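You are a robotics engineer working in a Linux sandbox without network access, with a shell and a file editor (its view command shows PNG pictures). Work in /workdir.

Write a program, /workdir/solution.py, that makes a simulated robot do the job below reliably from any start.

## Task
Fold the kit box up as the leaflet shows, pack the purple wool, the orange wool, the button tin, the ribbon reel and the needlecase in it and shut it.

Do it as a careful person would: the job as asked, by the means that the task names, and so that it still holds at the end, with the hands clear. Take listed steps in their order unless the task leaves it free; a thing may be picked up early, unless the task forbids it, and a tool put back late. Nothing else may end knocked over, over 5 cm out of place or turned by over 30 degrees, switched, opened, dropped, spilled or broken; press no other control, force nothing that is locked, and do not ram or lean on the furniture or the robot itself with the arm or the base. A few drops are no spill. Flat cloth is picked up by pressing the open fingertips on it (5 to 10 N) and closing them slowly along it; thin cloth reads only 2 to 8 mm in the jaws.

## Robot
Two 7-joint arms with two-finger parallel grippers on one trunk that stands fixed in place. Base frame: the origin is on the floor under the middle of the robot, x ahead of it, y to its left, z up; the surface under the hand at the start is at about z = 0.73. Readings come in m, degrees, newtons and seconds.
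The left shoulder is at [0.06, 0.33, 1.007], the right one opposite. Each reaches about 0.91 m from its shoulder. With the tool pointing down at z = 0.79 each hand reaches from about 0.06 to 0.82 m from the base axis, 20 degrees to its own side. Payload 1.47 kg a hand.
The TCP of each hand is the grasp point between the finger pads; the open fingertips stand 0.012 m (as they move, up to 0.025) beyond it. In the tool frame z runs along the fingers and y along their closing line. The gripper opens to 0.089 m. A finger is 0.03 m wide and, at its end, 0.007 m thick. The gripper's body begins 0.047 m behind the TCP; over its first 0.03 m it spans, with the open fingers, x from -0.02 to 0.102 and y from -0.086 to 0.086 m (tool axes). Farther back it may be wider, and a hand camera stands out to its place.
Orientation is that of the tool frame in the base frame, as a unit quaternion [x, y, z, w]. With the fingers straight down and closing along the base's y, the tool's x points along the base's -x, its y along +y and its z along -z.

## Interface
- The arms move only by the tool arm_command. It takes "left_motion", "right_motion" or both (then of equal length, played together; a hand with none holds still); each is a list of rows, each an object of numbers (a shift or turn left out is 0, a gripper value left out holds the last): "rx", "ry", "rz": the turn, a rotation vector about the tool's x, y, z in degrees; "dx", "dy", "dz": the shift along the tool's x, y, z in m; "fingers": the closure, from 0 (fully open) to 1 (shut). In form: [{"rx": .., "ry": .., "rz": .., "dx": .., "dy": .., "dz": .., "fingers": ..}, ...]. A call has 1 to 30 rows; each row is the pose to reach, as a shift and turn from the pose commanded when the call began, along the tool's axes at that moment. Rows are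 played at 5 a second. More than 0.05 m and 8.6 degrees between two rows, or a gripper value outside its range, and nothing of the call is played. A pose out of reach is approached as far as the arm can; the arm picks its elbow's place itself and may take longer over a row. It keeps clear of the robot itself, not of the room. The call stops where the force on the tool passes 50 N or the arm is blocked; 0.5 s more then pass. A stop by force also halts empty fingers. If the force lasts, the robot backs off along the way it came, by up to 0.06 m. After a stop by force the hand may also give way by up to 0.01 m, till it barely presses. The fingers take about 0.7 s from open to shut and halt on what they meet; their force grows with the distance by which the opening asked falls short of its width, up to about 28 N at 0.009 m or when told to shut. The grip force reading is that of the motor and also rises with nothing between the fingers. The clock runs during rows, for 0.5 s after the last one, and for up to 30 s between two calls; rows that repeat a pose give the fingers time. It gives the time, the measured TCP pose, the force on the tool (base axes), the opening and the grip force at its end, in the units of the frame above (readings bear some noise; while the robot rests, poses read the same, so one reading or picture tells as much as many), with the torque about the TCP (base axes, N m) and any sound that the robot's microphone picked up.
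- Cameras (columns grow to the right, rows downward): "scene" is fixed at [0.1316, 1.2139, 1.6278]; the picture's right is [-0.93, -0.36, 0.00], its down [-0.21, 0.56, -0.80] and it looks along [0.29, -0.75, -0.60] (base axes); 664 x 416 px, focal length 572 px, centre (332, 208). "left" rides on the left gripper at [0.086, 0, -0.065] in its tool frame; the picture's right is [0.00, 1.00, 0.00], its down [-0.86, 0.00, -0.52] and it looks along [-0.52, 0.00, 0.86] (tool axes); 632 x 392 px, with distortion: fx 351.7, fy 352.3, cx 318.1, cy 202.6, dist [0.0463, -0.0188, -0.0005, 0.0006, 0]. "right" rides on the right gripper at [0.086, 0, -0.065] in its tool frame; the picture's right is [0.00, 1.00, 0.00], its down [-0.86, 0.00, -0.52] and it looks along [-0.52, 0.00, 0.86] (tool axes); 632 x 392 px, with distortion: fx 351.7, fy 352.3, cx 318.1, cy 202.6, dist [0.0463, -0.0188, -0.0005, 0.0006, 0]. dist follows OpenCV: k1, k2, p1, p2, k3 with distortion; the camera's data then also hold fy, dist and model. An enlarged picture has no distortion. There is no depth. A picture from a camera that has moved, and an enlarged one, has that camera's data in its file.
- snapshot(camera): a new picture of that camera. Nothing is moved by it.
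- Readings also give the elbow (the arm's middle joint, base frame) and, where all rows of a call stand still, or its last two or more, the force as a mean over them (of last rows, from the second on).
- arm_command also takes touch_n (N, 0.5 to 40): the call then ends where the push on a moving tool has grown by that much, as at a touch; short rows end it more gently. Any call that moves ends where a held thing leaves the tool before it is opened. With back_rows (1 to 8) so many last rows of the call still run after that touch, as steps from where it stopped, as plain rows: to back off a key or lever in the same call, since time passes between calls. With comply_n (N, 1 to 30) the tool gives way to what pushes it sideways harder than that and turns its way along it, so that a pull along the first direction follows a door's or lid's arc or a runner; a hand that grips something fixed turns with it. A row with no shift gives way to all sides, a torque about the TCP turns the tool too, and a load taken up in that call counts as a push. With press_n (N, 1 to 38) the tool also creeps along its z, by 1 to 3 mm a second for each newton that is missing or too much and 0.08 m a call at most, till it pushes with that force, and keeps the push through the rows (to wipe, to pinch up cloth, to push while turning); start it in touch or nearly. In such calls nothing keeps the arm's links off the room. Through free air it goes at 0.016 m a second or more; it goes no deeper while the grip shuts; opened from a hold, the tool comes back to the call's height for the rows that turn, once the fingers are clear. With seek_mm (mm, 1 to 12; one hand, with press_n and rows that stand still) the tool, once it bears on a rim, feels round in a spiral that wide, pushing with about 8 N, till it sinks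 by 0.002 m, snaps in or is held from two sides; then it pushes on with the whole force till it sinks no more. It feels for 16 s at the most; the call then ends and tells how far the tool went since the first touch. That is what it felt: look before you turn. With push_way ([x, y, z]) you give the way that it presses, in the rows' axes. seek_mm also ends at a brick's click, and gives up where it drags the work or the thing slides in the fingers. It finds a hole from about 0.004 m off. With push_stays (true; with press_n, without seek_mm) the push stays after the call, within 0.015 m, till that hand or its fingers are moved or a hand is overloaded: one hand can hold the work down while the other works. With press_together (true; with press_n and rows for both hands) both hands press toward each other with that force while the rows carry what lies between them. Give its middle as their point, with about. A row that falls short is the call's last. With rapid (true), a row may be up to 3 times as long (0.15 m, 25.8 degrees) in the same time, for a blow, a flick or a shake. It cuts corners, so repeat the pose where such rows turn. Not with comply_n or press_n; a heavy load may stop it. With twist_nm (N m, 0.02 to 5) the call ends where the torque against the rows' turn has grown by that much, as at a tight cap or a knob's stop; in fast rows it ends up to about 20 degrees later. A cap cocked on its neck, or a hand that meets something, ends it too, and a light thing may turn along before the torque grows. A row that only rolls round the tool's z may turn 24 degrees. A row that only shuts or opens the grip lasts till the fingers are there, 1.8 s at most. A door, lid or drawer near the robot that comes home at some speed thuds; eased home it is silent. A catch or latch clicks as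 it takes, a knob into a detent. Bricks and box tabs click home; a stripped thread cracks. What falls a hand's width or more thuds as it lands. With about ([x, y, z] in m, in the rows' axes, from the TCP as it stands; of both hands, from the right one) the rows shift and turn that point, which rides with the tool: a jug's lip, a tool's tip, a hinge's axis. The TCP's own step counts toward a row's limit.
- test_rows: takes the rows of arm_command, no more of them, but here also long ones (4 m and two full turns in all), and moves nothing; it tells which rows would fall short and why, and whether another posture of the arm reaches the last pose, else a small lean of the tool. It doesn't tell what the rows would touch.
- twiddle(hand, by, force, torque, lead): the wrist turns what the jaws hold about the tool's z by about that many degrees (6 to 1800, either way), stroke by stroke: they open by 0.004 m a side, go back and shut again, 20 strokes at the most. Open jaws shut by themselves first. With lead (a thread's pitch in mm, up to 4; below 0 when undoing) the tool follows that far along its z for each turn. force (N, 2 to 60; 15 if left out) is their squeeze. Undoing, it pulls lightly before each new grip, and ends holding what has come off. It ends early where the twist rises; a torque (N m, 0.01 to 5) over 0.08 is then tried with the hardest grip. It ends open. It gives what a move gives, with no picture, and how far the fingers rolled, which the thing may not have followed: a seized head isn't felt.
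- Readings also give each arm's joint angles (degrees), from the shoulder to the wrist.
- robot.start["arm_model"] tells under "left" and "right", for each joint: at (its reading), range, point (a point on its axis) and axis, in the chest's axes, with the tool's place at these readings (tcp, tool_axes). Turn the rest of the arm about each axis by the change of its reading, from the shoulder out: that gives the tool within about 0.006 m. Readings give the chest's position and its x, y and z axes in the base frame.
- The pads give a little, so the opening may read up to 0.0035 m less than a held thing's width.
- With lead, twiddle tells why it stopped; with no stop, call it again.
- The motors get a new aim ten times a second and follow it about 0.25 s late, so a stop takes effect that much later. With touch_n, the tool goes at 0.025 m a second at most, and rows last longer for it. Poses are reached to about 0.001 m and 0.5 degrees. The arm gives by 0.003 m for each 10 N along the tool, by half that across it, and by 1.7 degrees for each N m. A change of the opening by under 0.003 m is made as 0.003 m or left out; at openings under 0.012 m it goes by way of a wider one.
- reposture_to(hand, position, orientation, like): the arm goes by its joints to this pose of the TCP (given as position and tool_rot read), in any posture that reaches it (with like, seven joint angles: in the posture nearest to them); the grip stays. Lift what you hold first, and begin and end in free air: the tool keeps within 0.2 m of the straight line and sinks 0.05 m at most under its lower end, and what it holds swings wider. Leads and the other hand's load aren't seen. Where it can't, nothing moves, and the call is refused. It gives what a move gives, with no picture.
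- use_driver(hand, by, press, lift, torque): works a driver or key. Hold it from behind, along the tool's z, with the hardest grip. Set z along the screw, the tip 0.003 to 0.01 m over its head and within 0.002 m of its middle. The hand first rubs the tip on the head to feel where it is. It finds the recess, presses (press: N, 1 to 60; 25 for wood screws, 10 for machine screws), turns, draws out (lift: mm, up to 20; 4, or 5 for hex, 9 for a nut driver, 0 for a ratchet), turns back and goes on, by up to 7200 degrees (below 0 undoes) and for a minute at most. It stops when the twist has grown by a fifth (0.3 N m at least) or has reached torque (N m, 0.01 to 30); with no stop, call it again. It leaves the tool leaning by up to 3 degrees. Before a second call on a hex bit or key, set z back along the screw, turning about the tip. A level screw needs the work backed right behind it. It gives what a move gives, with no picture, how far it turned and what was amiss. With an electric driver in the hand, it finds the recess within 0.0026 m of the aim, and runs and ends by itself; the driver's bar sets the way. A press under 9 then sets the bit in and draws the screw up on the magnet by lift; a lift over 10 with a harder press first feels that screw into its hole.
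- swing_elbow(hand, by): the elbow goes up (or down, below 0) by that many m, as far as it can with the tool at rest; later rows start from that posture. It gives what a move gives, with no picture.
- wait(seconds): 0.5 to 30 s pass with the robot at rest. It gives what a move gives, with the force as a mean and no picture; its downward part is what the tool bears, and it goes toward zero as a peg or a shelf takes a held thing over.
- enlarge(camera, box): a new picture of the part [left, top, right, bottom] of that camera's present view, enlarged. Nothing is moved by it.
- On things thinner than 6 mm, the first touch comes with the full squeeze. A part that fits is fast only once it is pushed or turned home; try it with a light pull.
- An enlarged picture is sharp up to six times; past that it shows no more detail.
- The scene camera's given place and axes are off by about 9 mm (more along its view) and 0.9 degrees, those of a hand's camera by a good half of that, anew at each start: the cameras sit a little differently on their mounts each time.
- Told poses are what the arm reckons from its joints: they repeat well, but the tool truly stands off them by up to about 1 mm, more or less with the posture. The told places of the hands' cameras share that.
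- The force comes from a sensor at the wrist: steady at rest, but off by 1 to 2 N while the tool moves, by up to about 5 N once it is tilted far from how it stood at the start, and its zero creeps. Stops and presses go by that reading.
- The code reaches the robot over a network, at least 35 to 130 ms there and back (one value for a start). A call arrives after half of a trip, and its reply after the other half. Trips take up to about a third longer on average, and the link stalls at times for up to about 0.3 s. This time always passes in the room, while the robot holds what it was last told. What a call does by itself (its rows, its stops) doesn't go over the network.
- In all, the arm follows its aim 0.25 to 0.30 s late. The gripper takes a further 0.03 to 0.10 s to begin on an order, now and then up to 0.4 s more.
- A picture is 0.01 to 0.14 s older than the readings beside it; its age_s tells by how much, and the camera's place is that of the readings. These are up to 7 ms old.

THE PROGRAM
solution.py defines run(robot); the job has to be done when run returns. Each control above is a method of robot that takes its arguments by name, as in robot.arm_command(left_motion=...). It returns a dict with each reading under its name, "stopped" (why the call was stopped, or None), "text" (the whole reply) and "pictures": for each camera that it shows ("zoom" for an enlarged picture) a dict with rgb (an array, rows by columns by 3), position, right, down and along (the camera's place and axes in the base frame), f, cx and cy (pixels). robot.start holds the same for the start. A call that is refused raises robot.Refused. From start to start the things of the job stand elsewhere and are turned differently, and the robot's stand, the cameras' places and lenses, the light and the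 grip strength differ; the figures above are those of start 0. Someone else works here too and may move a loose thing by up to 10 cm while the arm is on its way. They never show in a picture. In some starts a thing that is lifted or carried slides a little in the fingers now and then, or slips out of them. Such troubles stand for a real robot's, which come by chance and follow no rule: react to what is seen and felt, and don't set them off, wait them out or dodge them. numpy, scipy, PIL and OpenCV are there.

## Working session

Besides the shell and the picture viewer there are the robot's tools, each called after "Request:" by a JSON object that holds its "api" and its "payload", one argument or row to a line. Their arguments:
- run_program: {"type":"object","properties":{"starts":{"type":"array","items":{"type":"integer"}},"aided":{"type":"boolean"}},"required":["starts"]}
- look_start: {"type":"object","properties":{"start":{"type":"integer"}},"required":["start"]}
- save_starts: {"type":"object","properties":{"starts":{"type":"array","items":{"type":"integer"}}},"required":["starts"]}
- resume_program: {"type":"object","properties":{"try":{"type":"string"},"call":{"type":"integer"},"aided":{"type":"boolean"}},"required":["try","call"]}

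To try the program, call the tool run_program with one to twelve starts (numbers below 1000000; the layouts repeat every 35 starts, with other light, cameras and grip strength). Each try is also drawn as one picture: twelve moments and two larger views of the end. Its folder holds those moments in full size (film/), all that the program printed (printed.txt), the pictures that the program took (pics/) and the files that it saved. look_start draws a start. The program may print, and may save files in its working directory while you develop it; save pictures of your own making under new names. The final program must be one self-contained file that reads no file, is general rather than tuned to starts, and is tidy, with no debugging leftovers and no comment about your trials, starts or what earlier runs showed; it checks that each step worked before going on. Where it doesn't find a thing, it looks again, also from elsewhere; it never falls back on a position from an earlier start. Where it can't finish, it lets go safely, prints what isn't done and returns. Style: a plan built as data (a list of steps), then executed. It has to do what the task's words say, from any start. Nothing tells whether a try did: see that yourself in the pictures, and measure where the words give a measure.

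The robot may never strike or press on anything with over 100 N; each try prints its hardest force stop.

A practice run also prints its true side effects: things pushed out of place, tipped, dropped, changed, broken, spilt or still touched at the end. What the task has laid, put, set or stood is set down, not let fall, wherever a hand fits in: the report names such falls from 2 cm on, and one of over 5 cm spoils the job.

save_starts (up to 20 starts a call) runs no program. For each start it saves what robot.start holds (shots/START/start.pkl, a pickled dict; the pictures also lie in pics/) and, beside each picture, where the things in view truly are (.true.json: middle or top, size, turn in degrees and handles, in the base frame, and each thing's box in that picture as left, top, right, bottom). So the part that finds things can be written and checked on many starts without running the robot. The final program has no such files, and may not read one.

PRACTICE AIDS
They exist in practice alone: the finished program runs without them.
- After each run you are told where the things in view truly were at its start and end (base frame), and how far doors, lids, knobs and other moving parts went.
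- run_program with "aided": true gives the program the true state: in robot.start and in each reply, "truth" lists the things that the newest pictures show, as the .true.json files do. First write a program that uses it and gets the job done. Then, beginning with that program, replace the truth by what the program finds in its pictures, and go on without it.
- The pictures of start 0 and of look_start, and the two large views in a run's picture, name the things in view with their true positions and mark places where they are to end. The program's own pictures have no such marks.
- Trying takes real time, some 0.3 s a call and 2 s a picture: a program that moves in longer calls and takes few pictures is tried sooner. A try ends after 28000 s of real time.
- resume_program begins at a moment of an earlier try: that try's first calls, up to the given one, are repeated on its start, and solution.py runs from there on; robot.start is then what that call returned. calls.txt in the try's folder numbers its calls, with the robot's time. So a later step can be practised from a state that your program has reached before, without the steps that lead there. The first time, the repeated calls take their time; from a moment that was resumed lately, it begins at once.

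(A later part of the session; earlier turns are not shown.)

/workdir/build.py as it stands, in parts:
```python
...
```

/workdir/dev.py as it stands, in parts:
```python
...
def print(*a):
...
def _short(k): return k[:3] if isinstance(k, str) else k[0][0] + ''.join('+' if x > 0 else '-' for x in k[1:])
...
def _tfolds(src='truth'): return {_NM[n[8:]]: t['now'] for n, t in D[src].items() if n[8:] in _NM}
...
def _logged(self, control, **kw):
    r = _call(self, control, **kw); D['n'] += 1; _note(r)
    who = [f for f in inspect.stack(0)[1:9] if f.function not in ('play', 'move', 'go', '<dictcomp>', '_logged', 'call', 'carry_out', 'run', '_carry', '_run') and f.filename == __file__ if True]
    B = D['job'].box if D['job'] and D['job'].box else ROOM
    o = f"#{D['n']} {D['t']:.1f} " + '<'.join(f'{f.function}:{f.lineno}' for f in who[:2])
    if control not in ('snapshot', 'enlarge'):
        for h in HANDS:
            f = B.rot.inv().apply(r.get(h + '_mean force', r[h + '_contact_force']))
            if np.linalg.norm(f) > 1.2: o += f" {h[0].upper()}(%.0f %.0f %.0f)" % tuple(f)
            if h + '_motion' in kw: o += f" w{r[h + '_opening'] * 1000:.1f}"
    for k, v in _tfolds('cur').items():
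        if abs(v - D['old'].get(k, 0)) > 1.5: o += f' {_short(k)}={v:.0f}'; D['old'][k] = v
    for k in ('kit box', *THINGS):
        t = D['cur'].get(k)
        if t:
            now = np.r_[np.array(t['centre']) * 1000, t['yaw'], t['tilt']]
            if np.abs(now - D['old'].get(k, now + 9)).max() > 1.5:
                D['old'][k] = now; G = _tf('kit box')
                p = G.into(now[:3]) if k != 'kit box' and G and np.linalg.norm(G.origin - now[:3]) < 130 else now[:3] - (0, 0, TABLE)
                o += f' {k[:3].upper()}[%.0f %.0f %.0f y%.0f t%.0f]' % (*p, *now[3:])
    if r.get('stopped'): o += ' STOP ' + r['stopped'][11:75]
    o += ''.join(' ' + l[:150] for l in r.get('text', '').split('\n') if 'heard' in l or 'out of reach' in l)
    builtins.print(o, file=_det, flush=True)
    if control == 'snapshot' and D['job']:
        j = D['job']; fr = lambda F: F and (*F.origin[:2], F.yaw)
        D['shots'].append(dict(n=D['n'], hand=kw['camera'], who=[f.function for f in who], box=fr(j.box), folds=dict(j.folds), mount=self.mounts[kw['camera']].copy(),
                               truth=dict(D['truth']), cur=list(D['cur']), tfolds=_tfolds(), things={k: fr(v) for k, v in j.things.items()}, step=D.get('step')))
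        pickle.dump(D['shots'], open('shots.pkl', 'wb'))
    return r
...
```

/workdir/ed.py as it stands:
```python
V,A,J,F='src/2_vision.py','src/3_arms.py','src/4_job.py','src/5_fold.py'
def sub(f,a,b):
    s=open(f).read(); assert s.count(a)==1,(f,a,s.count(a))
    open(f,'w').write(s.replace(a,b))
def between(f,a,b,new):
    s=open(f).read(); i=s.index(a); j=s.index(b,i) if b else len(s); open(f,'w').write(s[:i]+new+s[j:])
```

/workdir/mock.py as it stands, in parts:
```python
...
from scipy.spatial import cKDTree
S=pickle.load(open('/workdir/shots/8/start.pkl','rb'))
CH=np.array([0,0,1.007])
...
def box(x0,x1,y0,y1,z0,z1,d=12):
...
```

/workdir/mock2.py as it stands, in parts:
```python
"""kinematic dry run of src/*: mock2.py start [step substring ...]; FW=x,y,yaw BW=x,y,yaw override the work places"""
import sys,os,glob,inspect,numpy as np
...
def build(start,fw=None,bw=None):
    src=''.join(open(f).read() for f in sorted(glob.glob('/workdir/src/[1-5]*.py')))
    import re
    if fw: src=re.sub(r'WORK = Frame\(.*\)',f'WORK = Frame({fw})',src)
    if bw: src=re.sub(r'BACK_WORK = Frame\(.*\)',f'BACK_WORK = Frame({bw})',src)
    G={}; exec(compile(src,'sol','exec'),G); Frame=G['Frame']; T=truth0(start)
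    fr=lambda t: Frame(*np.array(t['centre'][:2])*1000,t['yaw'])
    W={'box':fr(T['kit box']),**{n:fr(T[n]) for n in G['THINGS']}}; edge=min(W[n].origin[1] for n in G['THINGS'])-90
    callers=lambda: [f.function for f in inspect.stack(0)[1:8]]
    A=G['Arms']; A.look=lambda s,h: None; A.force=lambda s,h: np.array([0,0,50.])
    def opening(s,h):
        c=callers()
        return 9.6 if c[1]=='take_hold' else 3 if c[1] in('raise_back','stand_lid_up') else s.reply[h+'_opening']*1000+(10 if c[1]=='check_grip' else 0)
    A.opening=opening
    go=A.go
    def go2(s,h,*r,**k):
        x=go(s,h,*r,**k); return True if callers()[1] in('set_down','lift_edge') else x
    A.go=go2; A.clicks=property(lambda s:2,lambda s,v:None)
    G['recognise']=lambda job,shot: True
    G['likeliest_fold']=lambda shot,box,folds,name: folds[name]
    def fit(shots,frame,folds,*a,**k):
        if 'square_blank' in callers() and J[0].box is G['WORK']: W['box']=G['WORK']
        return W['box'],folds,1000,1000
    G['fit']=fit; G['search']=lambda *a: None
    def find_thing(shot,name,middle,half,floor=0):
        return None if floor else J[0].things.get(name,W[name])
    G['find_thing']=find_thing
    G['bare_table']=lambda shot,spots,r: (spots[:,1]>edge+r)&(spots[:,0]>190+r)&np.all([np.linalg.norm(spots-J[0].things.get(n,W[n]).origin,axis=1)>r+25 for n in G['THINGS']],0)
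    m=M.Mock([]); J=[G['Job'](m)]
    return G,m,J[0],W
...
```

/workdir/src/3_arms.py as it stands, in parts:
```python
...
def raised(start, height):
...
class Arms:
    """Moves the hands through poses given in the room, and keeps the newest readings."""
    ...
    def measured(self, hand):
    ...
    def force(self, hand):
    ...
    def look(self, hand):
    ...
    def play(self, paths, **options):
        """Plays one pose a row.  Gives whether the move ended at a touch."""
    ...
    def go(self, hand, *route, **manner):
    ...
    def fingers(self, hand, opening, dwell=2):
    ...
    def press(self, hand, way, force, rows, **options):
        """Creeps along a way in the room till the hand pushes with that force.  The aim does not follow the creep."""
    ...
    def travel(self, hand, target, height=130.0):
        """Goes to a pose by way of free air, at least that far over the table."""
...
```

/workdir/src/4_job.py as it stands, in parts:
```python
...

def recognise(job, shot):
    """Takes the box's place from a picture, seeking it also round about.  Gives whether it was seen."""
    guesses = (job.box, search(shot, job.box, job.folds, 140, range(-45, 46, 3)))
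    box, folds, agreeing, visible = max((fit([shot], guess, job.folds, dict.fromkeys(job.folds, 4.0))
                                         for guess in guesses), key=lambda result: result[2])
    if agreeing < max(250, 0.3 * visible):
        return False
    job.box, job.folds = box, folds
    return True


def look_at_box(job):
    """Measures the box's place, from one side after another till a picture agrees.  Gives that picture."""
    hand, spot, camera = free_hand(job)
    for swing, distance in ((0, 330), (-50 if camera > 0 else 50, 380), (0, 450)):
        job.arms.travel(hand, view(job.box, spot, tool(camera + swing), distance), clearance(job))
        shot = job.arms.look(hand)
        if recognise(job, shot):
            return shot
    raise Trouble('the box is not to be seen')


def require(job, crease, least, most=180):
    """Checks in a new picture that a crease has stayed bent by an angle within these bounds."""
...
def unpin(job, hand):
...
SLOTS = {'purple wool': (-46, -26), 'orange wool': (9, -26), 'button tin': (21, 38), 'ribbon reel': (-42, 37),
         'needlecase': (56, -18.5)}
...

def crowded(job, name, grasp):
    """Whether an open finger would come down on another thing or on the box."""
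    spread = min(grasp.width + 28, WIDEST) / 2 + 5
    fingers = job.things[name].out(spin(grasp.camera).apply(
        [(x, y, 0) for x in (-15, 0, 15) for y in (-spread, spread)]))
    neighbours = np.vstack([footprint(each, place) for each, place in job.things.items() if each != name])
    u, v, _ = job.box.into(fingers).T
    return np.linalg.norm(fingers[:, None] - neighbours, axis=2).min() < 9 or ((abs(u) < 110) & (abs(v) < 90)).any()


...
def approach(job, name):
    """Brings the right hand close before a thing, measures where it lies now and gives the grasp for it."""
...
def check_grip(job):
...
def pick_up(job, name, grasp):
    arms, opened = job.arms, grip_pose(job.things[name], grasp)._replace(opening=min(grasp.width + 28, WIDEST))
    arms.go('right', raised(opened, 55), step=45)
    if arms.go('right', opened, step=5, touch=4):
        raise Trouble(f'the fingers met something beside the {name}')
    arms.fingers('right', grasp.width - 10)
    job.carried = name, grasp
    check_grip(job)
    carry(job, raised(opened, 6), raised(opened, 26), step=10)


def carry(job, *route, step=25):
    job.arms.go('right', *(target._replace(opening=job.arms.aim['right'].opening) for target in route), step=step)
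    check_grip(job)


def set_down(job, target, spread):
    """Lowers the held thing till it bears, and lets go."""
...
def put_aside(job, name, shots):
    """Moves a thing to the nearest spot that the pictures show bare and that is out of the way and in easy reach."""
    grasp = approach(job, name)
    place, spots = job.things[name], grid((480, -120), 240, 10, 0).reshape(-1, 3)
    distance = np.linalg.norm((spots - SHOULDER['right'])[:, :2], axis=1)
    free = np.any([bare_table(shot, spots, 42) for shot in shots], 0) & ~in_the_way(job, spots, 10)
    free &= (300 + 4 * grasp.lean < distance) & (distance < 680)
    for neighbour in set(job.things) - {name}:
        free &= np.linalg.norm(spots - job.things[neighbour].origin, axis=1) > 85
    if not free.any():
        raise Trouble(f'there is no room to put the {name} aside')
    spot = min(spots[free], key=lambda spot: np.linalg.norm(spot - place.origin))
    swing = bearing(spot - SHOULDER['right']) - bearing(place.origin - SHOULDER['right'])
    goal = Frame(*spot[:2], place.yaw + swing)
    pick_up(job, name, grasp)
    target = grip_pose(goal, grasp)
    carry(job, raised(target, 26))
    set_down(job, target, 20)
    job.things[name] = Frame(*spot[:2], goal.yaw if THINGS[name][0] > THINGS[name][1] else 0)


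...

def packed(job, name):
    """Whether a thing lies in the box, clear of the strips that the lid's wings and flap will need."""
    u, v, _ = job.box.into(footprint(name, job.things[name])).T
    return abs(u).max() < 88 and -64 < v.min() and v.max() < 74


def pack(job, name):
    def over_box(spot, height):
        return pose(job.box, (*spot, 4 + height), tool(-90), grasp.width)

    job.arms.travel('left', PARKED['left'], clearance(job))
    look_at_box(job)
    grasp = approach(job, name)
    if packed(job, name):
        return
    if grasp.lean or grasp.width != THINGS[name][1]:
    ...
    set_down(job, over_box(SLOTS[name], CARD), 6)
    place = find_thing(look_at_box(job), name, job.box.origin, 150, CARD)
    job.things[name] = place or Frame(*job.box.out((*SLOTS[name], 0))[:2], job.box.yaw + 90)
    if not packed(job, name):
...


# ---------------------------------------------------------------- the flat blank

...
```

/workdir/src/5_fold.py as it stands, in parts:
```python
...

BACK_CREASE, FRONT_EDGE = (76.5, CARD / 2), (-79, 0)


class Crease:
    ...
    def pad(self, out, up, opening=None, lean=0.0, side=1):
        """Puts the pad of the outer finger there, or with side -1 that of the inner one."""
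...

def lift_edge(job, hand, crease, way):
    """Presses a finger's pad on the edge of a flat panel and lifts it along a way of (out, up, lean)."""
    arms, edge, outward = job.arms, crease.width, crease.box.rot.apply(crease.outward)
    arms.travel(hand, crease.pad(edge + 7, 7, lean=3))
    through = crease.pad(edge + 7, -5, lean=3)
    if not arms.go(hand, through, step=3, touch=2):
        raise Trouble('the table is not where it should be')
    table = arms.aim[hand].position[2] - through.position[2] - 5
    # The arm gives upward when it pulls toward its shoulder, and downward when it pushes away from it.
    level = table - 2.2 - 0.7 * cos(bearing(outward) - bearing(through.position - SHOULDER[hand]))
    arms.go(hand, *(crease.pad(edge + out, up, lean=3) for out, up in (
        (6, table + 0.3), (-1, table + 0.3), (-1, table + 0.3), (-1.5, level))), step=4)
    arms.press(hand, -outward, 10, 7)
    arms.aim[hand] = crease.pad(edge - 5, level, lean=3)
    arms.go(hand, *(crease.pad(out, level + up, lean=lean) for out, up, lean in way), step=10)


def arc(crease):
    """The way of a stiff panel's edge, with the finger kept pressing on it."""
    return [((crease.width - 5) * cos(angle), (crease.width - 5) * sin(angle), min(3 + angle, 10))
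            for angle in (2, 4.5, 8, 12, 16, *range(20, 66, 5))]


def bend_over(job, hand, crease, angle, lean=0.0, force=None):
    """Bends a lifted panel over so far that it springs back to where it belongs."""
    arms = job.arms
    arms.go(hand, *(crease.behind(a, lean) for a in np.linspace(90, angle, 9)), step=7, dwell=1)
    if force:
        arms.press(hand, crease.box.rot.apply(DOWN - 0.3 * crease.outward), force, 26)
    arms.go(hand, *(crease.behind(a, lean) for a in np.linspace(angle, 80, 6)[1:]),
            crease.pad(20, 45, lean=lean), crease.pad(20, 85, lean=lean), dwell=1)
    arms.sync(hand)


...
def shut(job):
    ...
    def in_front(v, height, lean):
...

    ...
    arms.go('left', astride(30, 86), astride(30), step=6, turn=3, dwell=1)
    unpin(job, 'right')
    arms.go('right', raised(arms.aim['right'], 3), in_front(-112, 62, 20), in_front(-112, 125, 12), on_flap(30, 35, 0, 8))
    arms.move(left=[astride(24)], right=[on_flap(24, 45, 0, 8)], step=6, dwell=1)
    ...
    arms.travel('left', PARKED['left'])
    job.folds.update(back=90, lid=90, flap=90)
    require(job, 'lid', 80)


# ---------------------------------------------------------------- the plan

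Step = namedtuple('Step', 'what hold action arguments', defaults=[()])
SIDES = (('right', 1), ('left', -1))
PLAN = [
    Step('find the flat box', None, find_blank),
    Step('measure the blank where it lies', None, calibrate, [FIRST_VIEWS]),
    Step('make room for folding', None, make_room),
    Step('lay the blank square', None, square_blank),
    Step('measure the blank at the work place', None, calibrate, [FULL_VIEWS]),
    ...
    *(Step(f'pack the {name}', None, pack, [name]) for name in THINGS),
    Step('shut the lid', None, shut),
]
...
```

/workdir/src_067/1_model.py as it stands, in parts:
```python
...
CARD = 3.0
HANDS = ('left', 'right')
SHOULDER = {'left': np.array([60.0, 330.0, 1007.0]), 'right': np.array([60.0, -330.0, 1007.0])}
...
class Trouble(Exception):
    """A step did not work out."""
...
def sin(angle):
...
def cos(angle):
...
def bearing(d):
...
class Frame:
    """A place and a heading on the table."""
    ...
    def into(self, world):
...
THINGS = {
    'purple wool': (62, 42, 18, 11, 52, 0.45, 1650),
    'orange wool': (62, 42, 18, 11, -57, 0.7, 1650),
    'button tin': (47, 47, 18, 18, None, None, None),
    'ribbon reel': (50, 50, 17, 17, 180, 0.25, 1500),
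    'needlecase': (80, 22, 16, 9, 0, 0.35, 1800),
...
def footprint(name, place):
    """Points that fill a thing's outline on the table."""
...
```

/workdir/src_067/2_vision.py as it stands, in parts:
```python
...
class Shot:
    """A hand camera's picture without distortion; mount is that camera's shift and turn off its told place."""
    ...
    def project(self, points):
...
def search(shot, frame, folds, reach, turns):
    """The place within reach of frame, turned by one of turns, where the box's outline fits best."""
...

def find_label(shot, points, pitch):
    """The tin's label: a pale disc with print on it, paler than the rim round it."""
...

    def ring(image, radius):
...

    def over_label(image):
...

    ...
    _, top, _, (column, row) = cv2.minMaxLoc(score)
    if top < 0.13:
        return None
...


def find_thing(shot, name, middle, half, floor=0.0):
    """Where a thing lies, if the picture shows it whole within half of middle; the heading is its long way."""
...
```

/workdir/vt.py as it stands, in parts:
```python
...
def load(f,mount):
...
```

```bash
cd /workdir && cp -r src src_070 && python3 - <<'E'
from ed import *
between(F,"def lift_edge(","def bend_over(",'''def lift_edge(job, hand, crease, way):
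    """Presses a finger's pad on the edge of a flat panel and lifts it along a way of (out, up, lean)."""
    arms, edge, outward = job.arms, crease.width, crease.box.rot.apply(crease.outward)
    arms.travel(hand, crease.pad(edge + 7, 7, lean=3))
    through = crease.pad(edge + 7, -5, lean=3)
    if not arms.go(hand, through, step=3, touch=2):
        raise Trouble('the table is not where it should be')
    table = arms.aim[hand].position[2] - through.position[2] - 5
    # The arm gives upward when it pulls toward its shoulder, and downward when it pushes away from it.
    level = table - 2.0 - 0.9 * cos(bearing(outward) - bearing(through.position - SHOULDER[hand]))
    arms.go(hand, *(crease.pad(edge + out, up, lean=3) for out, up in (
        (6, table + 0.3), (-1, table + 0.3), (-1, table + 0.3), (-1.5, level))), step=4)
    for _ in range(4):
        arms.press(hand, -outward, 11, 6)
        felt = (arms.measured(hand).position - crease.pad(edge - 3, level, lean=3).position) @ outward
        arms.aim[hand], force = crease.pad(edge - 5 + felt, level, lean=3), arms.force(hand)
        if force @ outward > 8 and force[2] < 4:
            break
        level += 0.25 * max(force[2] - 2, 0)
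        arms.go(hand, crease.pad(edge - 5 + felt, level, lean=3))
    arms.go(hand, *(crease.pad(out + felt, level + up, lean=lean) for out, up, lean in way), step=10)


def arc(crease):
    """The way of a stiff panel's edge, closing in a little to keep the finger pressing on it."""
    closing = 1.5 + 1.5 * crease.outward[0]
    radii = {angle: crease.width - 5 - closing * min(angle / 20, 1) for angle in (2, 4.5, 8, 12, 16, *range(20, 66, 5))}
    return [(radius * cos(angle), radius * sin(angle), min(3 + angle, 10)) for angle, radius in radii.items()]


''')
sub('dev.py',"    for k, v in _tfolds('cur').items():","""    for f in who:
        L = f.frame.f_locals
        if f.function == 'lift_edge' and 'table' in L:
            d = self.measured(L['hand']).position - L['crease'].pad(L['edge'], L['table'], lean=3).position
            o += ' @%.1f,%.1f' % (d @ L['outward'], d[2])
    for k, v in _tfolds('cur').items():""")
E
cat > lf.sh <<'E'
#!/bin/bash
for d in /workdir/runs/$1*; do echo "-- ${d##*/}"; grep -v ">>" $d/detail.txt | grep "lift_edge" | grep -v "travel" | sed 's/.*changed by as much.*/\n/; s/lift_edge:[0-9]*<//; s/press:[0-9]*<lift_edge:[0-9]*/P/; s/STOP row \([0-9]*\).*/S\1/; s/ [A-Z][A-Z][A-Z]\[[^]]*\]//g; s/ e[+-][+-]=[-0-9]*//g; s/:[0-9]* / /; s/[LR]([-0-9 ]* [23][0-9])//; s/ w[0-9][0-9.]*//' | cut -d' ' -f3- | sed 's/fold_//; s/raise_//; s/crease_//' | awk '{ if ($0=="") printf "\n"; else printf "%s|", $0 }' | sed 's/  */ /g' | grep -v "^$"; echo; done
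E
chmod +x lf.sh; python3 build.py from=070_start0:"right side" until="stand the lid"
```

```text
resume 070_start0 call 124 raise the right side
```

```bash
cd /workdir && grep -h "thing.*None" runs/070_*/log.txt | cut -d']' -f2 | sort | uniq -c; for s in 0 2 5; do sed -n '/== pack the purple/,$p' runs/070_start$s/log.txt | grep -v "  box" | cut -d']' -f2 | sed 's/(cpu.*//' | tr '\n' '|' | sed 's/  */ /g; s/thing //g' | cut -c1-1300; echo; done; grep -h "  box" runs/070_*/log.txt | grep -c False; grep -h "  box" runs/070_*/log.txt | awk '{split($NF,a,"/"); print a[1], a[1]/a[2]}' | sort -n | head -5
```

```text
      6    thing ribbon reel None 
 == pack the purple wool | purple wool [ 818. -111. 170.| purple wool [ 817. -111. 170.| purple wool [ 708. -141. 169.| purple wool [418. 143. 85.| == pack the orange wool | orange wool [ 557. -102. 180.| orange wool [473. 138. 85.| == pack the button tin | button tin [777. 6. 0.| button tin [777. 6. 0.| button tin [ 703. -130. 0.| button tin [494. 203. 0.| == pack the ribbon reel | ribbon reel [658. -51. 0.| ribbon reel [430. 209. 0.| == pack the needlecase | needlecase [420. -90. 83.| needlecase [521. 142. 85.| == shut the lid | fold lid 87.0 true 93.7| The box is folded, packed and shut.| end fro=89 top=90 e--=90 inn=89 s-=90 e+-=90 s+=90 bac=88 e-+=89 e++=89 lid=94 w-=89 w+=89 fla=86|

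 == pack the purple wool | purple wool [ 416. -107. 130.| purple wool [430. 141. 88.| == pack the orange wool | orange wool [645. -63. 58.| orange wool [486. 141. 88.| == pack the button tin | button tin [ 753. -183. 0.| button tin [ 751. -182. 0.| button tin [ 720. -180. 0.| button tin [499. 202. 0.| == pack the ribbon reel | ribbon reel [707. -6. 0.| ribbon reel None | ribbon reel None | ribbon reel [707. -6. 0.| ribbon reel [668. -49. 0.| pack the ribbon reel: the ribbon reel is not in the grip| ribbon reel None | ribbon reel [430. 32. 0.| ribbon reel [436. 203. 0.| == pack the needlecase | needlecase [861. -61. 30.| needlecase [861. -61. 30.| needlecase [ 698. -112. 30.| needlecase [532. 147. 88.| == shut the lid | fold lid 90.0 true 92.7| The box is folded, packed and shut.| end fro=89 s+=90 top=88 e+-=90 inn=91 bac=87 e++=89 s-=90 e--=90 e-+=89 lid=93 w-=89 fla=87 w+=88|

 == pack the purple wool | purple wool [ 615. -131. 142.| purple wool [424. 143. 86.| == pack the orange wool | orange wool [ 523. -116. 67.| orange wool [477. 141. 86.| == pack the button tin | button tin [ 692. -100. 0.| button tin [493. 202. 0.| == pack the ribbon reel | ribbon reel [ 814. -190. 0.| ribbon reel [ 814. -189. 0.| pack the ribbon reel: the ribbon reel is not in the grip| ribbon reel [ 775. -225. 0.| ribbon reel [ 773. -227. 0.| ribbon reel [ 772. -227. 0.| ribbon reel [ 720. -267. 0.| ribbon reel [429. 206. 0.| == pack the needlecase | needlecase [ 699. -183. 36.| needlecase [524. 148. 87.| == shut the lid | fold lid 90.0 true 91.8| The box is folded, packed and shut.| end w+=90 lid=92 e++=89 bac=87 fla=88 w-=89 s+=89 e-+=89 s-=90 fro=89 top=91 e--=90 e+-=90 inn=88|

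0
310 0.496
335 0.567797
340 0.715789
345 0.663462
345 0.669903
```

```bash
cd /workdir && grep -v ">>" runs/070_start2/detail.txt | awk -F'[# ]' '$2>=406 && $2<=440' | cut -c1-150; echo;  grep -v ">>" runs/070_start5/detail.txt | awk -F'[# ]' '$2>=394 && $2<=408' | cut -c1-150
```

```text
#406 774.7 travel:529<survey:657 w88.6
#407 774.7 look:446<survey:658
#408 777.6 travel:529<approach:709 w88.6
#409 777.6 look:446<approach:710
#410 779.0 pick_up:728<put_aside:792 w78.4
#411 781.9 pick_up:729<put_aside:792 w78.4
#412 783.8 fingers:500<pick_up:731 w49.7 RIB[705 -4 9 y-77 t0]
#413 785.0 carry:738<pick_up:734 w49.7 RIB[705 -4 34 y-77 t0]
#414 786.5 carry:738<put_aside:794 w49.7 RIB[668 -49 34 y-79 t0]
#415 788.7 set_down:745<put_aside:795 R(0 0 1) w49.7 RIB[668 -49 8 y-79 t0] STOP row 8 (right hand): the force on the tool changed by as much as 
#416 790.2 fingers:500<set_down:748 w69.6
#417 791.6 rise:510<set_down:750 w69.6
#418 793.0 travel:529<approach:709 w88.9
#419 793.0 look:446<approach:710
#420 794.2 pick_up:728<pack:828 w78.8
#421 797.1 pick_up:729<pack:828 w78.8
#422 799.0 fingers:500<pick_up:731 w49.7
#423 800.2 carry:738<pick_up:734 w49.7 RIB[668 -49 34 y-79 t0]
#424 804.3 carry:738<pack:833 w47.9 RIB[429 32 9 y169 t1]
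#425 804.9 carry:738<pack:834 w39.9 STOP row 1 (right hand): the held thing left the tool; the commanded 
#426 805.7 carry:738<pack:834 w39.9
#427 807.6 carry:738<pack:834 w39.9
#428 809.2 fingers:500<let_go:1233 w50.0
#429 810.9 rise:510<let_go:1234 w50.0
#430 812.1 fingers:500<let_go:1233 w88.9
#431 813.2 travel:529<pack:820 w88.9
#432 814.2 rise:510<travel:528 w50.4
#433 815.9 travel:529<look_at_box:584 w88.9
#434 815.9 look:446<look_at_box:585
#435 820.2 swing:519<travel:527
#436 821.7 travel:529<approach:709 w88.9
#437 821.7 look:446<approach:710
#438 823.4 rise:510<swing:516 w88.9
#439 825.5 swing:519<travel:527
#440 826.6 travel:529<survey:657 w88.9

#394 775.9 look:446<survey:658
#395 778.3 swing:519<travel:527
#396 779.8 travel:529<approach:709 w88.8
#397 779.8 look:446<approach:710
#398 781.0 pick_up:728<put_aside:792 w78.4
#399 783.9 pick_up:729<put_aside:792 w78.4 RIB[773 -228 8 y146 t0]
#400 785.8 fingers:500<pick_up:731 w40.4
#401 787.2 fingers:500<let_go:1233 w51.2
#402 788.9 rise:510<let_go:1234 w51.2
#403 790.1 fingers:500<let_go:1233 w88.8
#404 791.2 travel:529<pack:820 w88.8
#405 792.4 rise:510<swing:516 w51.2
#406 795.7 swing:519<travel:527
#407 796.9 travel:529<look_at_box:584 w88.8
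#408 796.9 look:446<look_at_box:585
```

```bash
cd /workdir && grep -H "thing.*None" runs/070_*/log.txt | cut -c1-70; cat > nf.py <<'E'
import sys,pickle,glob,json,re,numpy as np
from PIL import Image
ims=[]
for f in glob.glob(f'runs/{sys.argv[1]}*/log.txt'):
    d=f[:-8]; S=pickle.load(open(d+'/shots.pkl','rb')); P=sorted(p for p in glob.glob(d+'/pics/*.png') if '000_' not in p)
    for l in open(f):
        if re.search(sys.argv[2],l):
            n=int(re.search(r'#(\d+)',l).group(1)); k=[s['n'] for s in S].index(n); ims.append(Image.open(P[k]).resize((421,261))); print(P[k],S[k]['who'][1])
M=Image.new('RGB',(421*3,261*((len(ims)+2)//3)))
for i,m in enumerate(ims): M.paste(m,(421*(i%3),261*(i//3)))
M.save('pics/nf.png')
E
python3 nf.py 070 "thing.*None"
```

```text
runs/070_start2/log.txt:[33 #21]   thing ribbon reel None 
runs/070_start2/log.txt:[61 #39]   thing ribbon reel None 
runs/070_start2/log.txt:[86 #55]   thing ribbon reel None 
runs/070_start2/log.txt:[768 #402]   thing ribbon reel None 
runs/070_start2/log.txt:[772 #405]   thing ribbon reel None 
runs/070_start2/log.txt:[822 #437]   thing ribbon reel None 
runs/070_start2/pics/026_right.png survey
runs/070_start2/pics/049_right.png survey
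runs/070_start2/pics/069_right.png survey
runs/070_start2/pics/454_right.png survey
runs/070_start2/pics/457_right.png survey
runs/070_start2/pics/490_right.png approach
```

View /workdir/pics/nf.png

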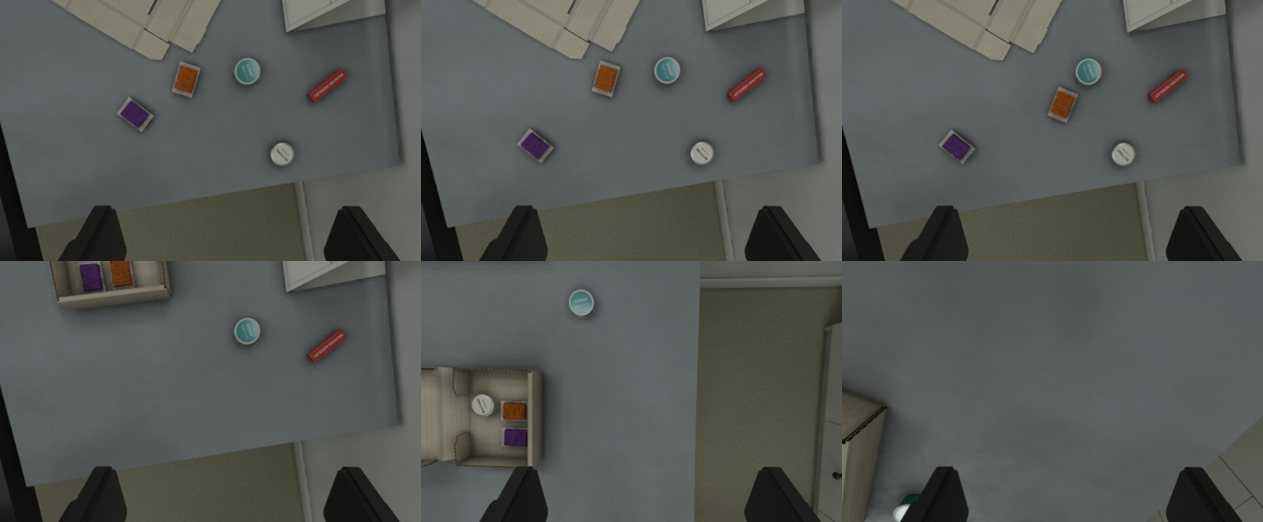

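```bash
cd /workdir && cat > vt3.py <<'E'
"""find_thing on all saved shots of the given runs against the truth"""
import sys,pickle,glob,json,numpy as np
from PIL import Image
from multiprocessing import Pool
exec(''.join(open(f).read() for f in sorted(glob.glob('/workdir/src/[1-5]*.py'))))
def load(p,s):
    j=json.load(open(p[:-4]+'.json')); j=j.get('camera',j) if isinstance(j.get('camera'),dict) else j; j['rgb']=np.array(Image.open(p).convert('RGB')); return Shot(j,s['mount'])
def one(d):
    out=[]; S=pickle.load(open(d+'/shots.pkl','rb')); P=sorted(p for p in glob.glob(d+'/pics/*.png') if '/000_' not in p and p[:-4].endswith(('left','right')))
    if len(S)!=len(P): return []
    for s,p in zip(S,P):
        if s['who'][1] not in('survey','approach') and not(s['who'][1]=='look_at_box' and 'pack' in s['step']): continue
        shot=load(p,s)
        for n in NAMES:
            t=s['truth'].get(n)
            if not t: continue
            c=np.array(t['centre'])*1000; px=shot.project(c); inview=(px>40).all() and (px<(590,300)).all()
            F=find_thing(shot,n,(620,-30),400) if s['who'][1]=='survey' else find_thing(shot,n,c+(20,10,0),150)
            out.append((n,s['who'][1],inview,F and np.linalg.norm(F.origin[:2]-c[:2]),p))
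    return out
NAMES=[n for n in THINGS if len(sys.argv)<3 or sys.argv[2] in n]
if __name__=='__main__':
    R=sum(Pool(8).map(one,[d for r in sys.argv[1].split(',') for d in glob.glob(f'runs/{r}*')]),[])
    for n in NAMES:
        for w in('survey','approach','look_at_box'):
            X=[r for r in R if r[0]==n and r[1]==w]; e=[r[3] for r in X if r[3] is not None]
            print(n,w,'in view',sum(r[2] for r in X),'missed',sum(r[2] and r[3] is None for r in X),'err50/95/max %.1f %.1f %.1f'%tuple(np.percentile(e,[50,95,100])),[r[4][5:] for r in X if r[3] and r[3]>15][:3])
E
nproc; python3 vt3.py 070,066,063 reel; sed -i "s/180, 0.25, 1500/180, 0.16, 1500/" src/1_model.py; python3 vt3.py 070,066,063
```

```text
2
ribbon reel survey in view 76 missed 6 err50/95/max 3.4 11.8 11.8 []
ribbon reel approach in view 69 missed 1 err50/95/max 1.1 6.4 16.6 ['070_start2/pics/056_right.png', '066_start17/pics/064_right.png']
ribbon reel look_at_box in view 40 missed 0 err50/95/max 1.8 3.7 4.3 []
purple wool survey in view 56 missed 0 err50/95/max 3.1 12.6 13.7 []
purple wool approach in view 45 missed 1 err50/95/max 2.3 8.3 27.6 ['070_start2/pics/056_right.png']
purple wool look_at_box in view 114 missed 0 err50/95/max 2.7 5.0 5.4 []
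orange wool survey in view 59 missed 0 err50/95/max 3.9 10.3 12.8 []
orange wool approach in view 41 missed 2 err50/95/max 1.9 6.7 11.6 []
orange wool look_at_box in view 90 missed 0 err50/95/max 2.9 4.8 5.0 []
button tin survey in view 62 missed 0 err50/95/max 5.4 17.8 530.0 ['070_start2/pics/026_right.png', '070_start2/pics/049_right.png', '070_start2/pics/069_right.png']
button tin approach in view 55 missed 4 err50/95/max 1.5 5.4 145.4 ['070_start23/pics/350_right.png']
button tin look_at_box in view 66 missed 0 err50/95/max 1.4 3.9 5.3 []
ribbon reel survey in view 76 missed 0 err50/95/max 3.6 11.8 12.1 []
ribbon reel approach in view 69 missed 1 err50/95/max 1.1 8.8 35.3 ['070_start4/pics/030_right.png', '066_start17/pics/064_right.png', '066_start17/pics/422_right.png']
ribbon reel look_at_box in view 40 missed 0 err50/95/max 2.0 4.0 4.1 []
needlecase survey in view 78 missed 0 err50/95/max 2.9 10.8 16.3 ['070_start2/pics/026_right.png', '070_start2/pics/049_right.png', '070_start2/pics/069_right.png']
needlecase approach in view 69 missed 3 err50/95/max 1.8 12.7 16.5 ['066_start3/pics/392_right.png']
needlecase look_at_box in view 16 missed 0 err50/95/max 3.4 5.1 5.7 []
```

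```bash
cd /workdir && cat > /tmp/t.py <<'E'
import sys; sys.argv=['x','070']; sys.path.insert(0,'/workdir')
from vt3 import *
ims=[]
for d,k in(('070_start2','026'),('070_start23','350'),('070_start4','030')):
    d='runs/'+d; S=pickle.load(open(d+'/shots.pkl','rb')); P=sorted(p for p in glob.glob(d+'/pics/*.png') if '/000_' not in p)
    i=[j for j,p in enumerate(P) if f'/{k}_' in p][0]; s=S[i]; shot=load(P[i],s); n='ribbon reel' if k=='030' else 'button tin'
    c=np.array(s['truth'][n]['centre'])*1000
    F=find_thing(shot,n,(620,-30),400) if s['who'][1]=='survey' else find_thing(shot,n,c+(20,10,0),150)
    print(c,F.origin,s['step'],s['things'].get(n)); im=np.uint8(shot.rgb).copy(); cv2.circle(im,tuple(np.int32(shot.project(F.origin+(0,0,18))).tolist()),14,(255,0,0),1); cv2.circle(im,tuple(np.int32(shot.project(c)).tolist()),5,(0,255,0),1); ims.append(cv2.resize(im,(421,261),interpolation=cv2.INTER_AREA))
Image.fromarray(np.hstack(ims)).save('pics/nf.png')
E
python3 /tmp/t.py
```

```text
[ 750. -182.  739.] [ 757.6 -195.7  730. ] make room for folding None
[ 749. -190.  739.] [ 646.78947368 -293.42105263  730.        ] pack the orange wool (np.float64(740.8), np.float64(-193.0), 0.0)
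[680. -58. 738.] [661.88404083 -53.18078613 730.        ] make room for folding (np.float64(673.7500457763672), np.float64(-60.24995422363281), 0.0)
```

View /workdir/pics/nf.png

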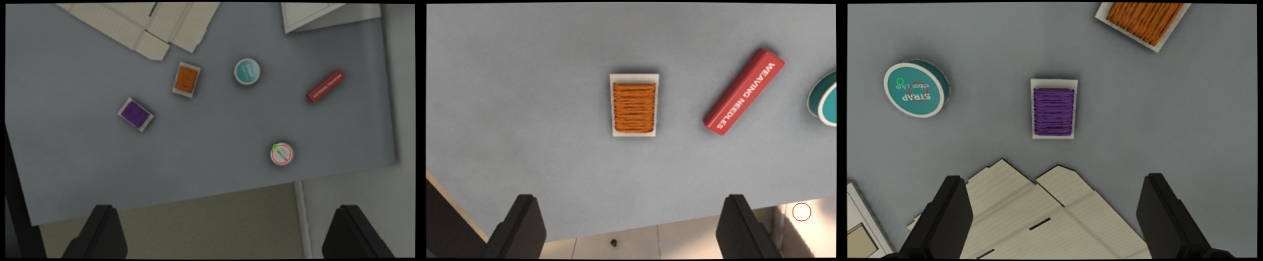

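```bash
cd /workdir && cat > /tmp/t.py <<'E'
import sys; sys.argv=['x','070']; sys.path.insert(0,'/workdir')
import vt3; from vt3 import *
src=open('src/2_vision.py').read(); a=src.index('def find_label'); b=src.index('def find_thing')
f=src[a:b]; f=f[:f.index('    if top < 0.13')]+'''    res=[]
    for k in range(2):
        _, top, _, (c, r) = cv2.minMaxLoc(score)
        res.append((top, points[r,c], printed[r,c], colour[r,c], step[:,r,c].min(), np.median(step[:,r,c]), over_label(light)[r,c]-np.median(shot.light), np.ptp(ring(light,16)[:,r,c])))
        score=score*(np.linalg.norm(points-points[r,c],axis=2)>30)
    return res
'''
exec(f,vt3.__dict__)
def one(d):
    out=[]; S=pickle.load(open(d+'/shots.pkl','rb')); P=sorted(p for p in glob.glob(d+'/pics/*.png') if '/000_' not in p and p[:-4].endswith(('left','right')))
    if len(S)!=len(P): return []
    for s,p in zip(S,P):
        if s['who'][1] not in('survey','approach') and not(s['who'][1]=='look_at_box' and 'pack' in s['step']): continue
        shot=load(p,s); t=s['truth'].get('button tin')
        if not t: continue
        c=np.array(t['centre'])*1000
        for r in (find_thing(shot,'button tin',(620,-30),400) if s['who'][1]=='survey' else find_thing(shot,'button tin',c+(20,10,0),150)):
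            out.append((np.linalg.norm(r[1][:2]-c[:2])<25,r[0],*r[2:],*r[1][:2],p[5:],s['who'][1]))
    return out
R=sum(Pool(2).map(one,[d for r in('070','066','063') for d in glob.glob(f'runs/{r}*')]),[])
T=np.array([r[1:8] for r in R if r[0] and r[1]>0.05]); np.set_printoptions(precision=2,suppress=True)
print('score printed colour min med bright ptp',len(T)); print(np.percentile(T,[0,2,10,50,90,100],axis=0))
for r in sorted([r for r in R if not r[0]],key=lambda r:-r[1])[:14]: print(np.array(r[1:10]),*r[10:])
E
python3 /tmp/t.py
```

```text
score printed colour min med bright ptp 184
[[ 0.35  0.04  0.01 -0.3   0.48  0.2   0.06]
 [ 0.46  0.08  0.03 -0.1   0.5   0.29  0.11]
 [ 0.61  0.09  0.06  0.34  0.57  0.33  0.13]
 [ 0.7   0.1   0.07  0.49  0.64  0.38  0.23]
 [ 0.8   0.13  0.08  0.6   0.74  0.45  0.39]
 [ 0.88  0.17  0.09  0.65  0.82  0.58  0.65]]
[   0.22    0.07    0.13   -0.      0.32    0.66    0.43  805.   -214.  ] 066_start3/pics/094_right.png survey
[   0.21    0.04    0.1     0.      0.25    0.67    0.39  809.5  -214.  ] 066_start3/pics/026_right.png survey
[   0.2     0.03    0.08    0.      0.3     0.66    0.3   812.5  -214.  ] 066_start3/pics/445_right.png survey
[   0.18    0.05    0.05   -0.      0.31    0.59    0.36  803.5  -212.5 ] 066_start3/pics/062_right.png survey
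[   0.17    0.04    0.07    0.      0.31    0.62    0.4   805.   -214.  ] 066_start3/pics/080_right.png survey
[   0.16    0.06    0.06    0.      0.32    0.62    0.39  806.5  -212.5 ] 066_start3/pics/476_right.png survey
[   0.15    0.12    0.14    0.04    0.18    0.45    0.41  794.5  -262.  ] 070_start1/pics/025_right.png survey
[   0.15    0.08    0.08    0.      0.23    0.56    0.5   645.   -292.  ] 070_start23/pics/350_right.png approach
[   0.14    0.12    0.15    0.01    0.19    0.47    0.44  796.   -259.  ] 070_start1/pics/041_right.png survey
[   0.14    0.04    0.02    0.      0.22    0.57    0.38  812.5  -214.  ] 066_start3/pics/044_right.png survey
[  0.13   0.16   0.27  -0.15   0.17  -0.06   0.57 540.   162.  ] 066_start26/pics/481_right.png look_at_box
[  0.12   0.07   0.17   0.02   0.12  -0.17   0.32 529.   197.  ] 063_start8/pics/488_right.png look_at_box
[  0.12   0.07   0.13   0.02   0.13   0.24   0.3  508.   125.  ] 070_start23/pics/385_right.png look_at_box
[  0.12   0.06   0.13   0.02   0.14   0.25   0.33 509.   126.  ] 070_start23/pics/382_right.png look_at_box
```

```bash
cd /workdir && ls shots | wc -l && cat > /tmp/t2.py <<'E'
import sys; sys.argv=['x','070']; sys.path.insert(0,'/workdir')
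import vt3; from vt3 import *
src=open('/tmp/t.py').read(); exec(src[src.index("src=open"):src.index("def one")])
out=[]
for d in sorted(glob.glob('shots/*')):
    S=pickle.load(open(d+'/start.pkl','rb'))
    for h in HANDS:
        f=glob.glob(d+f'/**/*{h}.true.json',recursive=True)
        T=json.load(open(f[0])); T=T if isinstance(T,list) else T.get('things',T)
        t=[x for x in T if x['name']=='button tin']
        if not t: continue
        c=np.array(t[0].get('centre',t[0].get('middle')))*1000; shot=Shot(S['pictures'][h],np.zeros(6)); px=shot.project(c)
        if (px>35).all() and (px<(595,280)).all():
            r=find_thing(shot,'button tin',c+(20,10,0),150)[0]; out.append((round(r[0],2),int(np.linalg.norm(r[1][:2]-c[:2])),d[6:]))
print(sorted(out))
E
python3 /tmp/t2.py
```

```text
35
[(0.15, 5, '16'), (0.28, 19, '11'), (0.52, 7, '29'), (0.57, 4, '29'), (0.59, 7, '17'), (0.61, 18, '22'), (0.62, 2, '1'), (0.64, 3, '24'), (0.64, 6, '14'), (0.64, 7, '24'), (0.64, 7, '33'), (0.65, 2, '28'), (0.65, 3, '25'), (0.65, 4, '6'), (0.65, 10, '19'), (0.66, 7, '6'), (0.67, 4, '30'), (0.67, 6, '5'), (0.67, 10, '15'), (0.68, 5, '8'), (0.69, 2, '18'), (0.7, 4, '22'), (0.71, 1, '25'), (0.71, 4, '14'), (0.71, 4, '9'), (0.73, 1, '3'), (0.74, 4, '11'), (0.77, 13, '27')]
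```

```bash
cd /workdir && python3 -c "
from PIL import Image; import glob
fs=[glob.glob(f'shots/{s}/**/*right.png',recursive=True)[0] for s in (16,11)]
M=Image.new('RGB',(1264,392))
for i,f in enumerate(fs): M.paste(Image.open(f),(632*i,0))
M.save('pics/nf.png')"
```

```text
(no output)
```

View /workdir/pics/nf.png

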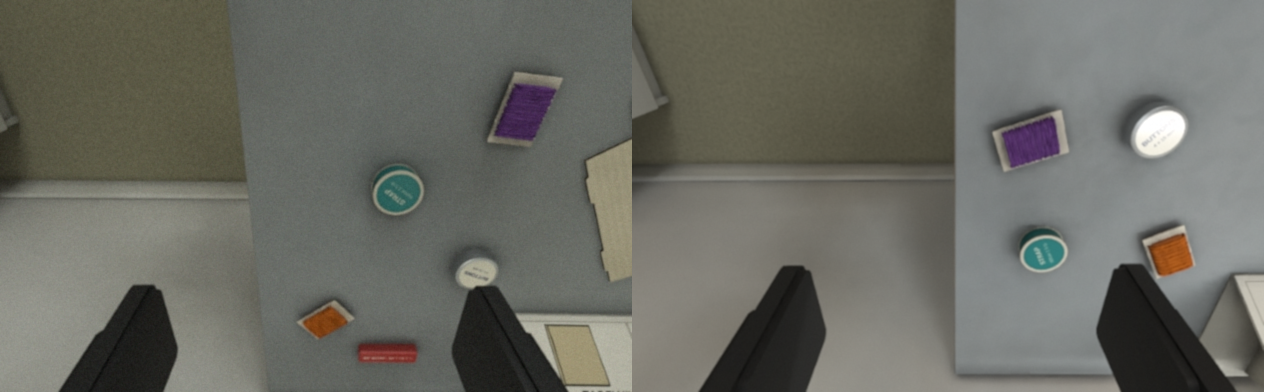

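```bash
cd /workdir && python3 - <<'E'
from ed import *
sub(V,"if top < 0.13:","if top < 0.25:")
sub(J,'''    u, v, _ = job.box.into(fingers).T
    return np.linalg.norm(fingers[:, None] - neighbours, axis=2).min() < 9 or ((abs(u) < 110) & (abs(v) < 90)).any()
''','''    return np.linalg.norm(fingers[:, None] - neighbours, axis=2).min() < 9 or (abs(off_wall(job, fingers)) < 12).any()
''')
sub(J,'''def crowded(job, name, grasp):
    """Whether an open finger would come down on another thing or on the box."""''','''def off_wall(job, points):
    """How far outside the tray's walls the points lie."""
    u, v, _ = job.box.into(points).T
    return np.maximum(abs(u) - 97, abs(v) - 76)


def crowded(job, name, grasp):
    """Whether an open finger would come down on another thing or on a wall of the box."""''')
sub(J,'''    carry(job, raised(target, 26))
    set_down(job, target, 20)
    job.things[name] = Frame(*spot''','''    if job.folds and off_wall(job, np.linspace(place.origin, goal.origin)).min() < 30:
        carry(job, raised(job.arms.aim['right'], 40), raised(target, 66))
    carry(job, raised(target, 26))
    set_down(job, target, 20)
    job.things[name] = Frame(*spot''')
sub(J,'''    job.arms.go('right', *(target._replace(opening=job.arms.aim['right'].opening) for target in route), step=step)
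    check_grip(job)
''','''    for target in route:
        job.arms.go('right', target._replace(opening=job.arms.aim['right'].opening), step=step)
        check_grip(job)
''')
sub(J,"    carry(job, raised(opened, 6), raised(opened, 26), step=10)","    carry(job, raised(opened, 26), step=9)")
between(J,"def packed(job","def pack(job",'''def packed(job, name, shot, floor=CARD):
    """Whether a picture shows a thing in the box, clear of the strips that the lid's wings and flap will need."""
    place = find_thing(shot, name, job.box.origin, 150, floor)
    if not place:
        return False
    job.things[name] = place
    u, v, _ = job.box.into(footprint(name, place)).T
    return abs(u).max() < 88 and -64 < v.min() and v.max() < 74


''')
sub(J,", shot, floor=CARD):",", shot):"); sub(J,"150, floor)\n    if not place","150, CARD)\n    if not place")
sub(J,'''    look_at_box(job)
    grasp = approach(job, name)
    if packed(job, name):
        return
''','''    if packed(job, name, look_at_box(job)):
        return
    grasp = approach(job, name)
    if packed(job, name, job.arms.look('right')):
        return
''')
between(J,"    place = find_thing(look_at_box(job), name","# ---------------------------------------------------------------- the flat",'''    job.things[name] = Frame(*job.box.out((*SLOTS[name], 0))[:2], job.box.yaw + 90)
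    if not packed(job, name, look_at_box(job)):
        raise Trouble(f'the {name} does not lie well in the box')


def check_contents(job):
    shot = look_at_box(job)
    for name in [name for name in THINGS if not packed(job, name, shot)]:
        pack(job, name)


''')
sub(F,"    Step('shut the lid'","    Step('see that all is packed', None, check_contents),\n    Step('shut the lid'")
sub(F,'''    job.folds.update(back=90, lid=90, flap=90)
    require(job, 'lid', 80)
''','''    job.folds.update(back=90, lid=90, flap=90)
    try:
        require(job, 'lid', 80)
    except Trouble:
        job.folds.update(SPRUNG)
        raise
''')
sub(F,"    unpin(job, 'right')\n    arms.go('right', raised","    job.folds.update(SPRUNG)\n    unpin(job, 'right')\n    arms.go('right', raised")
sub(F,"BACK_CREASE, FRONT_EDGE = (76.5, CARD / 2), (-79, 0)\n","BACK_CREASE, FRONT_EDGE = (76.5, CARD / 2), (-79, 0)\nSPRUNG = {'back': 42, 'lid': 38, 'flap': 55}\n")
sub('mock2.py',"    G['find_thing']=find_thing","    G['find_thing']=find_thing; G['packed']=lambda job,name,shot: np.linalg.norm(job.things[name].origin-job.box.origin)<90")
E
cat > x.py <<'E'

_shut = shut; _n = [0]
def shut2(job):
    _n[0] += 1; play = Arms.play
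    def play2(self, paths, **k):
        f = [f for f in inspect.stack(0) if f.function == 'shut']
        if _n[0] == 1 and f and 'on_flap' in ''.join(open(f[0].filename).read().split('\n')[f[0].lineno - 1:f[0].lineno + 1]) and 'in_front(-112' not in open(f[0].filename).read().split('\n')[f[0].lineno - 1]:
            paths.pop('right', None)
            if not paths: return False
        return play(self, paths, **k)
    go = Arms.go; st = [0]
    def play3(self, paths, **k):
        names = [f.function for f in inspect.stack(0)]
        if 'unpin' in names: st[0] = 1
        elif st[0] == 1 and 'shut' in names: st[0] = 2; return play(self, {'right': paths['right'][:5]})
        elif st[0] == 2 and 'require' not in names:
            paths.pop('right', None)
            if not paths: return False
        return play(self, paths, **k)
    if _n[0] == 1: Arms.play = play3
    try: _shut(job)
    finally: Arms.play = play; print('now', {_short(k): v for k, v in _tfolds().items() if k in ('back', 'lid', 'flap')})
PLAN[-1] = PLAN[-1]._replace(action=shut2)
E
python3 build.py from=070_start23:"shut":"see that all is packed" exp=x.py
```

```text
resume 070_start23 call 371 see that all is packed
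```

Request:
{"api": "resume_program", "payload": {
  "try": "070_start23",
  "call": 371,
  "aided": true
}}

```text
start 23: the program ran to its end; ended at 886 s after 83 calls; force stops 2, the hardest at 51 N; side effects: none; picture: runs/071_start23/film.png
truly, at the start (base frame, m): kit box middle [0.534, 0.175, 0.731], turned 84.0 degrees; purple wool middle [0.835, -0.176, 0.739], turned -121.0 degrees; kit box inside top [0.533, 0.175, 0.733], turned 84.0 degrees; orange wool middle [0.488, -0.121, 0.739], turned -104.0 degrees; button tin middle [0.749, -0.19, 0.739], turned -71.0 degrees; ribbon reel middle [0.672, -0.156, 0.738], turned 100.0 degrees; needlecase middle [0.583, -0.132, 0.738], turned -132.0 degrees; kit box front wall middle [0.635, 0.164, 0.731], turned to -0.0 degrees (shut 90.0, open 0.0); kit box wall top middle [0.663, 0.161, 0.731], turned to -0.0 degrees (shut 90.0, open 0.0); kit box inner wall middle [0.69, 0.158, 0.731], turned to -0.0 degrees (shut 90.0, open 0.0); kit box right front ear middle [0.649, 0.284, 0.731], turned to -0.0 degrees (shut 90.0, open 0.0); kit box right side middle [0.547, 0.295, 0.731], turned to 0.0 degrees (shut 90.0, open 0.0); kit box left front ear middle [0.623, 0.043, 0.731], turned to -0.0 degrees (shut 90.0, open 0.0); kit box left side middle [0.521, 0.054, 0.731], turned to 0.0 degrees (shut 90.0, open 0.0); kit box back wall middle [0.434, 0.186, 0.731], turned to -0.0 degrees (shut 90.0, open 0.0); kit box left back ear middle [0.421, 0.066, 0.731], turned to 0.0 degrees (shut 90.0, open 0.0)
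truly, at the end (base frame, m): kit box middle [0.48, 0.125, 0.731], turned -4.0 degrees; purple wool middle [0.428, 0.101, 0.742], turned 86.0 degrees; kit box wall top middle [0.474, 0.052, 0.781], turned to 88.6 degrees (shut 90.0, open 0.0); kit box front wall middle [0.474, 0.048, 0.756], turned to 89.4 degrees (shut 90.0, open 0.0); kit box left front ear middle [0.407, 0.057, 0.756], turned to 89.6 degrees (shut 90.0, open 0.0); kit box inner wall middle [0.474, 0.055, 0.757], turned to 90.5 degrees (shut 90.0, open 0.0); kit box lid flap middle [0.475, 0.06, 0.761], turned to 87.2 degrees (shut 90.0, open 0.0); kit box right front ear middle [0.541, 0.047, 0.756], turned to 89.6 degrees (shut 90.0, open 0.0); kit box lid middle [0.48, 0.132, 0.781], turned to 92.4 degrees (shut 90.0, open 0.0); kit box left side middle [0.383, 0.132, 0.756], turned to 89.2 degrees (shut 90.0, open 0.0); kit box right side middle [0.576, 0.118, 0.756], turned to 89.5 degrees (shut 90.0, open 0.0)
truly, parts that move: kit box front wall turns from 90 (shut) to 0 (open) degrees: -0 at the start, -0 to 90.6 on the way, 89.4 at the end; kit box wall top turns from 90 (shut) to 0 (open) degrees: -0 at the start, -0 to 98.1 on the way, 88.6 at the end; kit box inner wall turns from 90 (shut) to 0 (open) degrees: -0 at the start, -0 to 109 on the way, 90.5 at the end; kit box right front ear turns from 90 (shut) to 0 (open) degrees: -0 at the start, -78.8 to 149.9 on the way, 89.6 at the end; kit box right side turns from 90 (shut) to 0 (open) degrees: 0 at the start, 0 to 161.3 on the way, 89.5 at the end; kit box left front ear turns from 90 (shut) to 0 (open) degrees: -0 at the start, -77 to 151.7 on the way, 89.6 at the end; kit box left side turns from 90 (shut) to 0 (open) degrees: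 0 at the start, 0 to 160.5 on the way, 89.2 at the end; kit box back wall turns from 90 (shut) to 0 (open) degrees: -0 at the start, -0.1 to 90.5 on the way, 87.4 at the end
```

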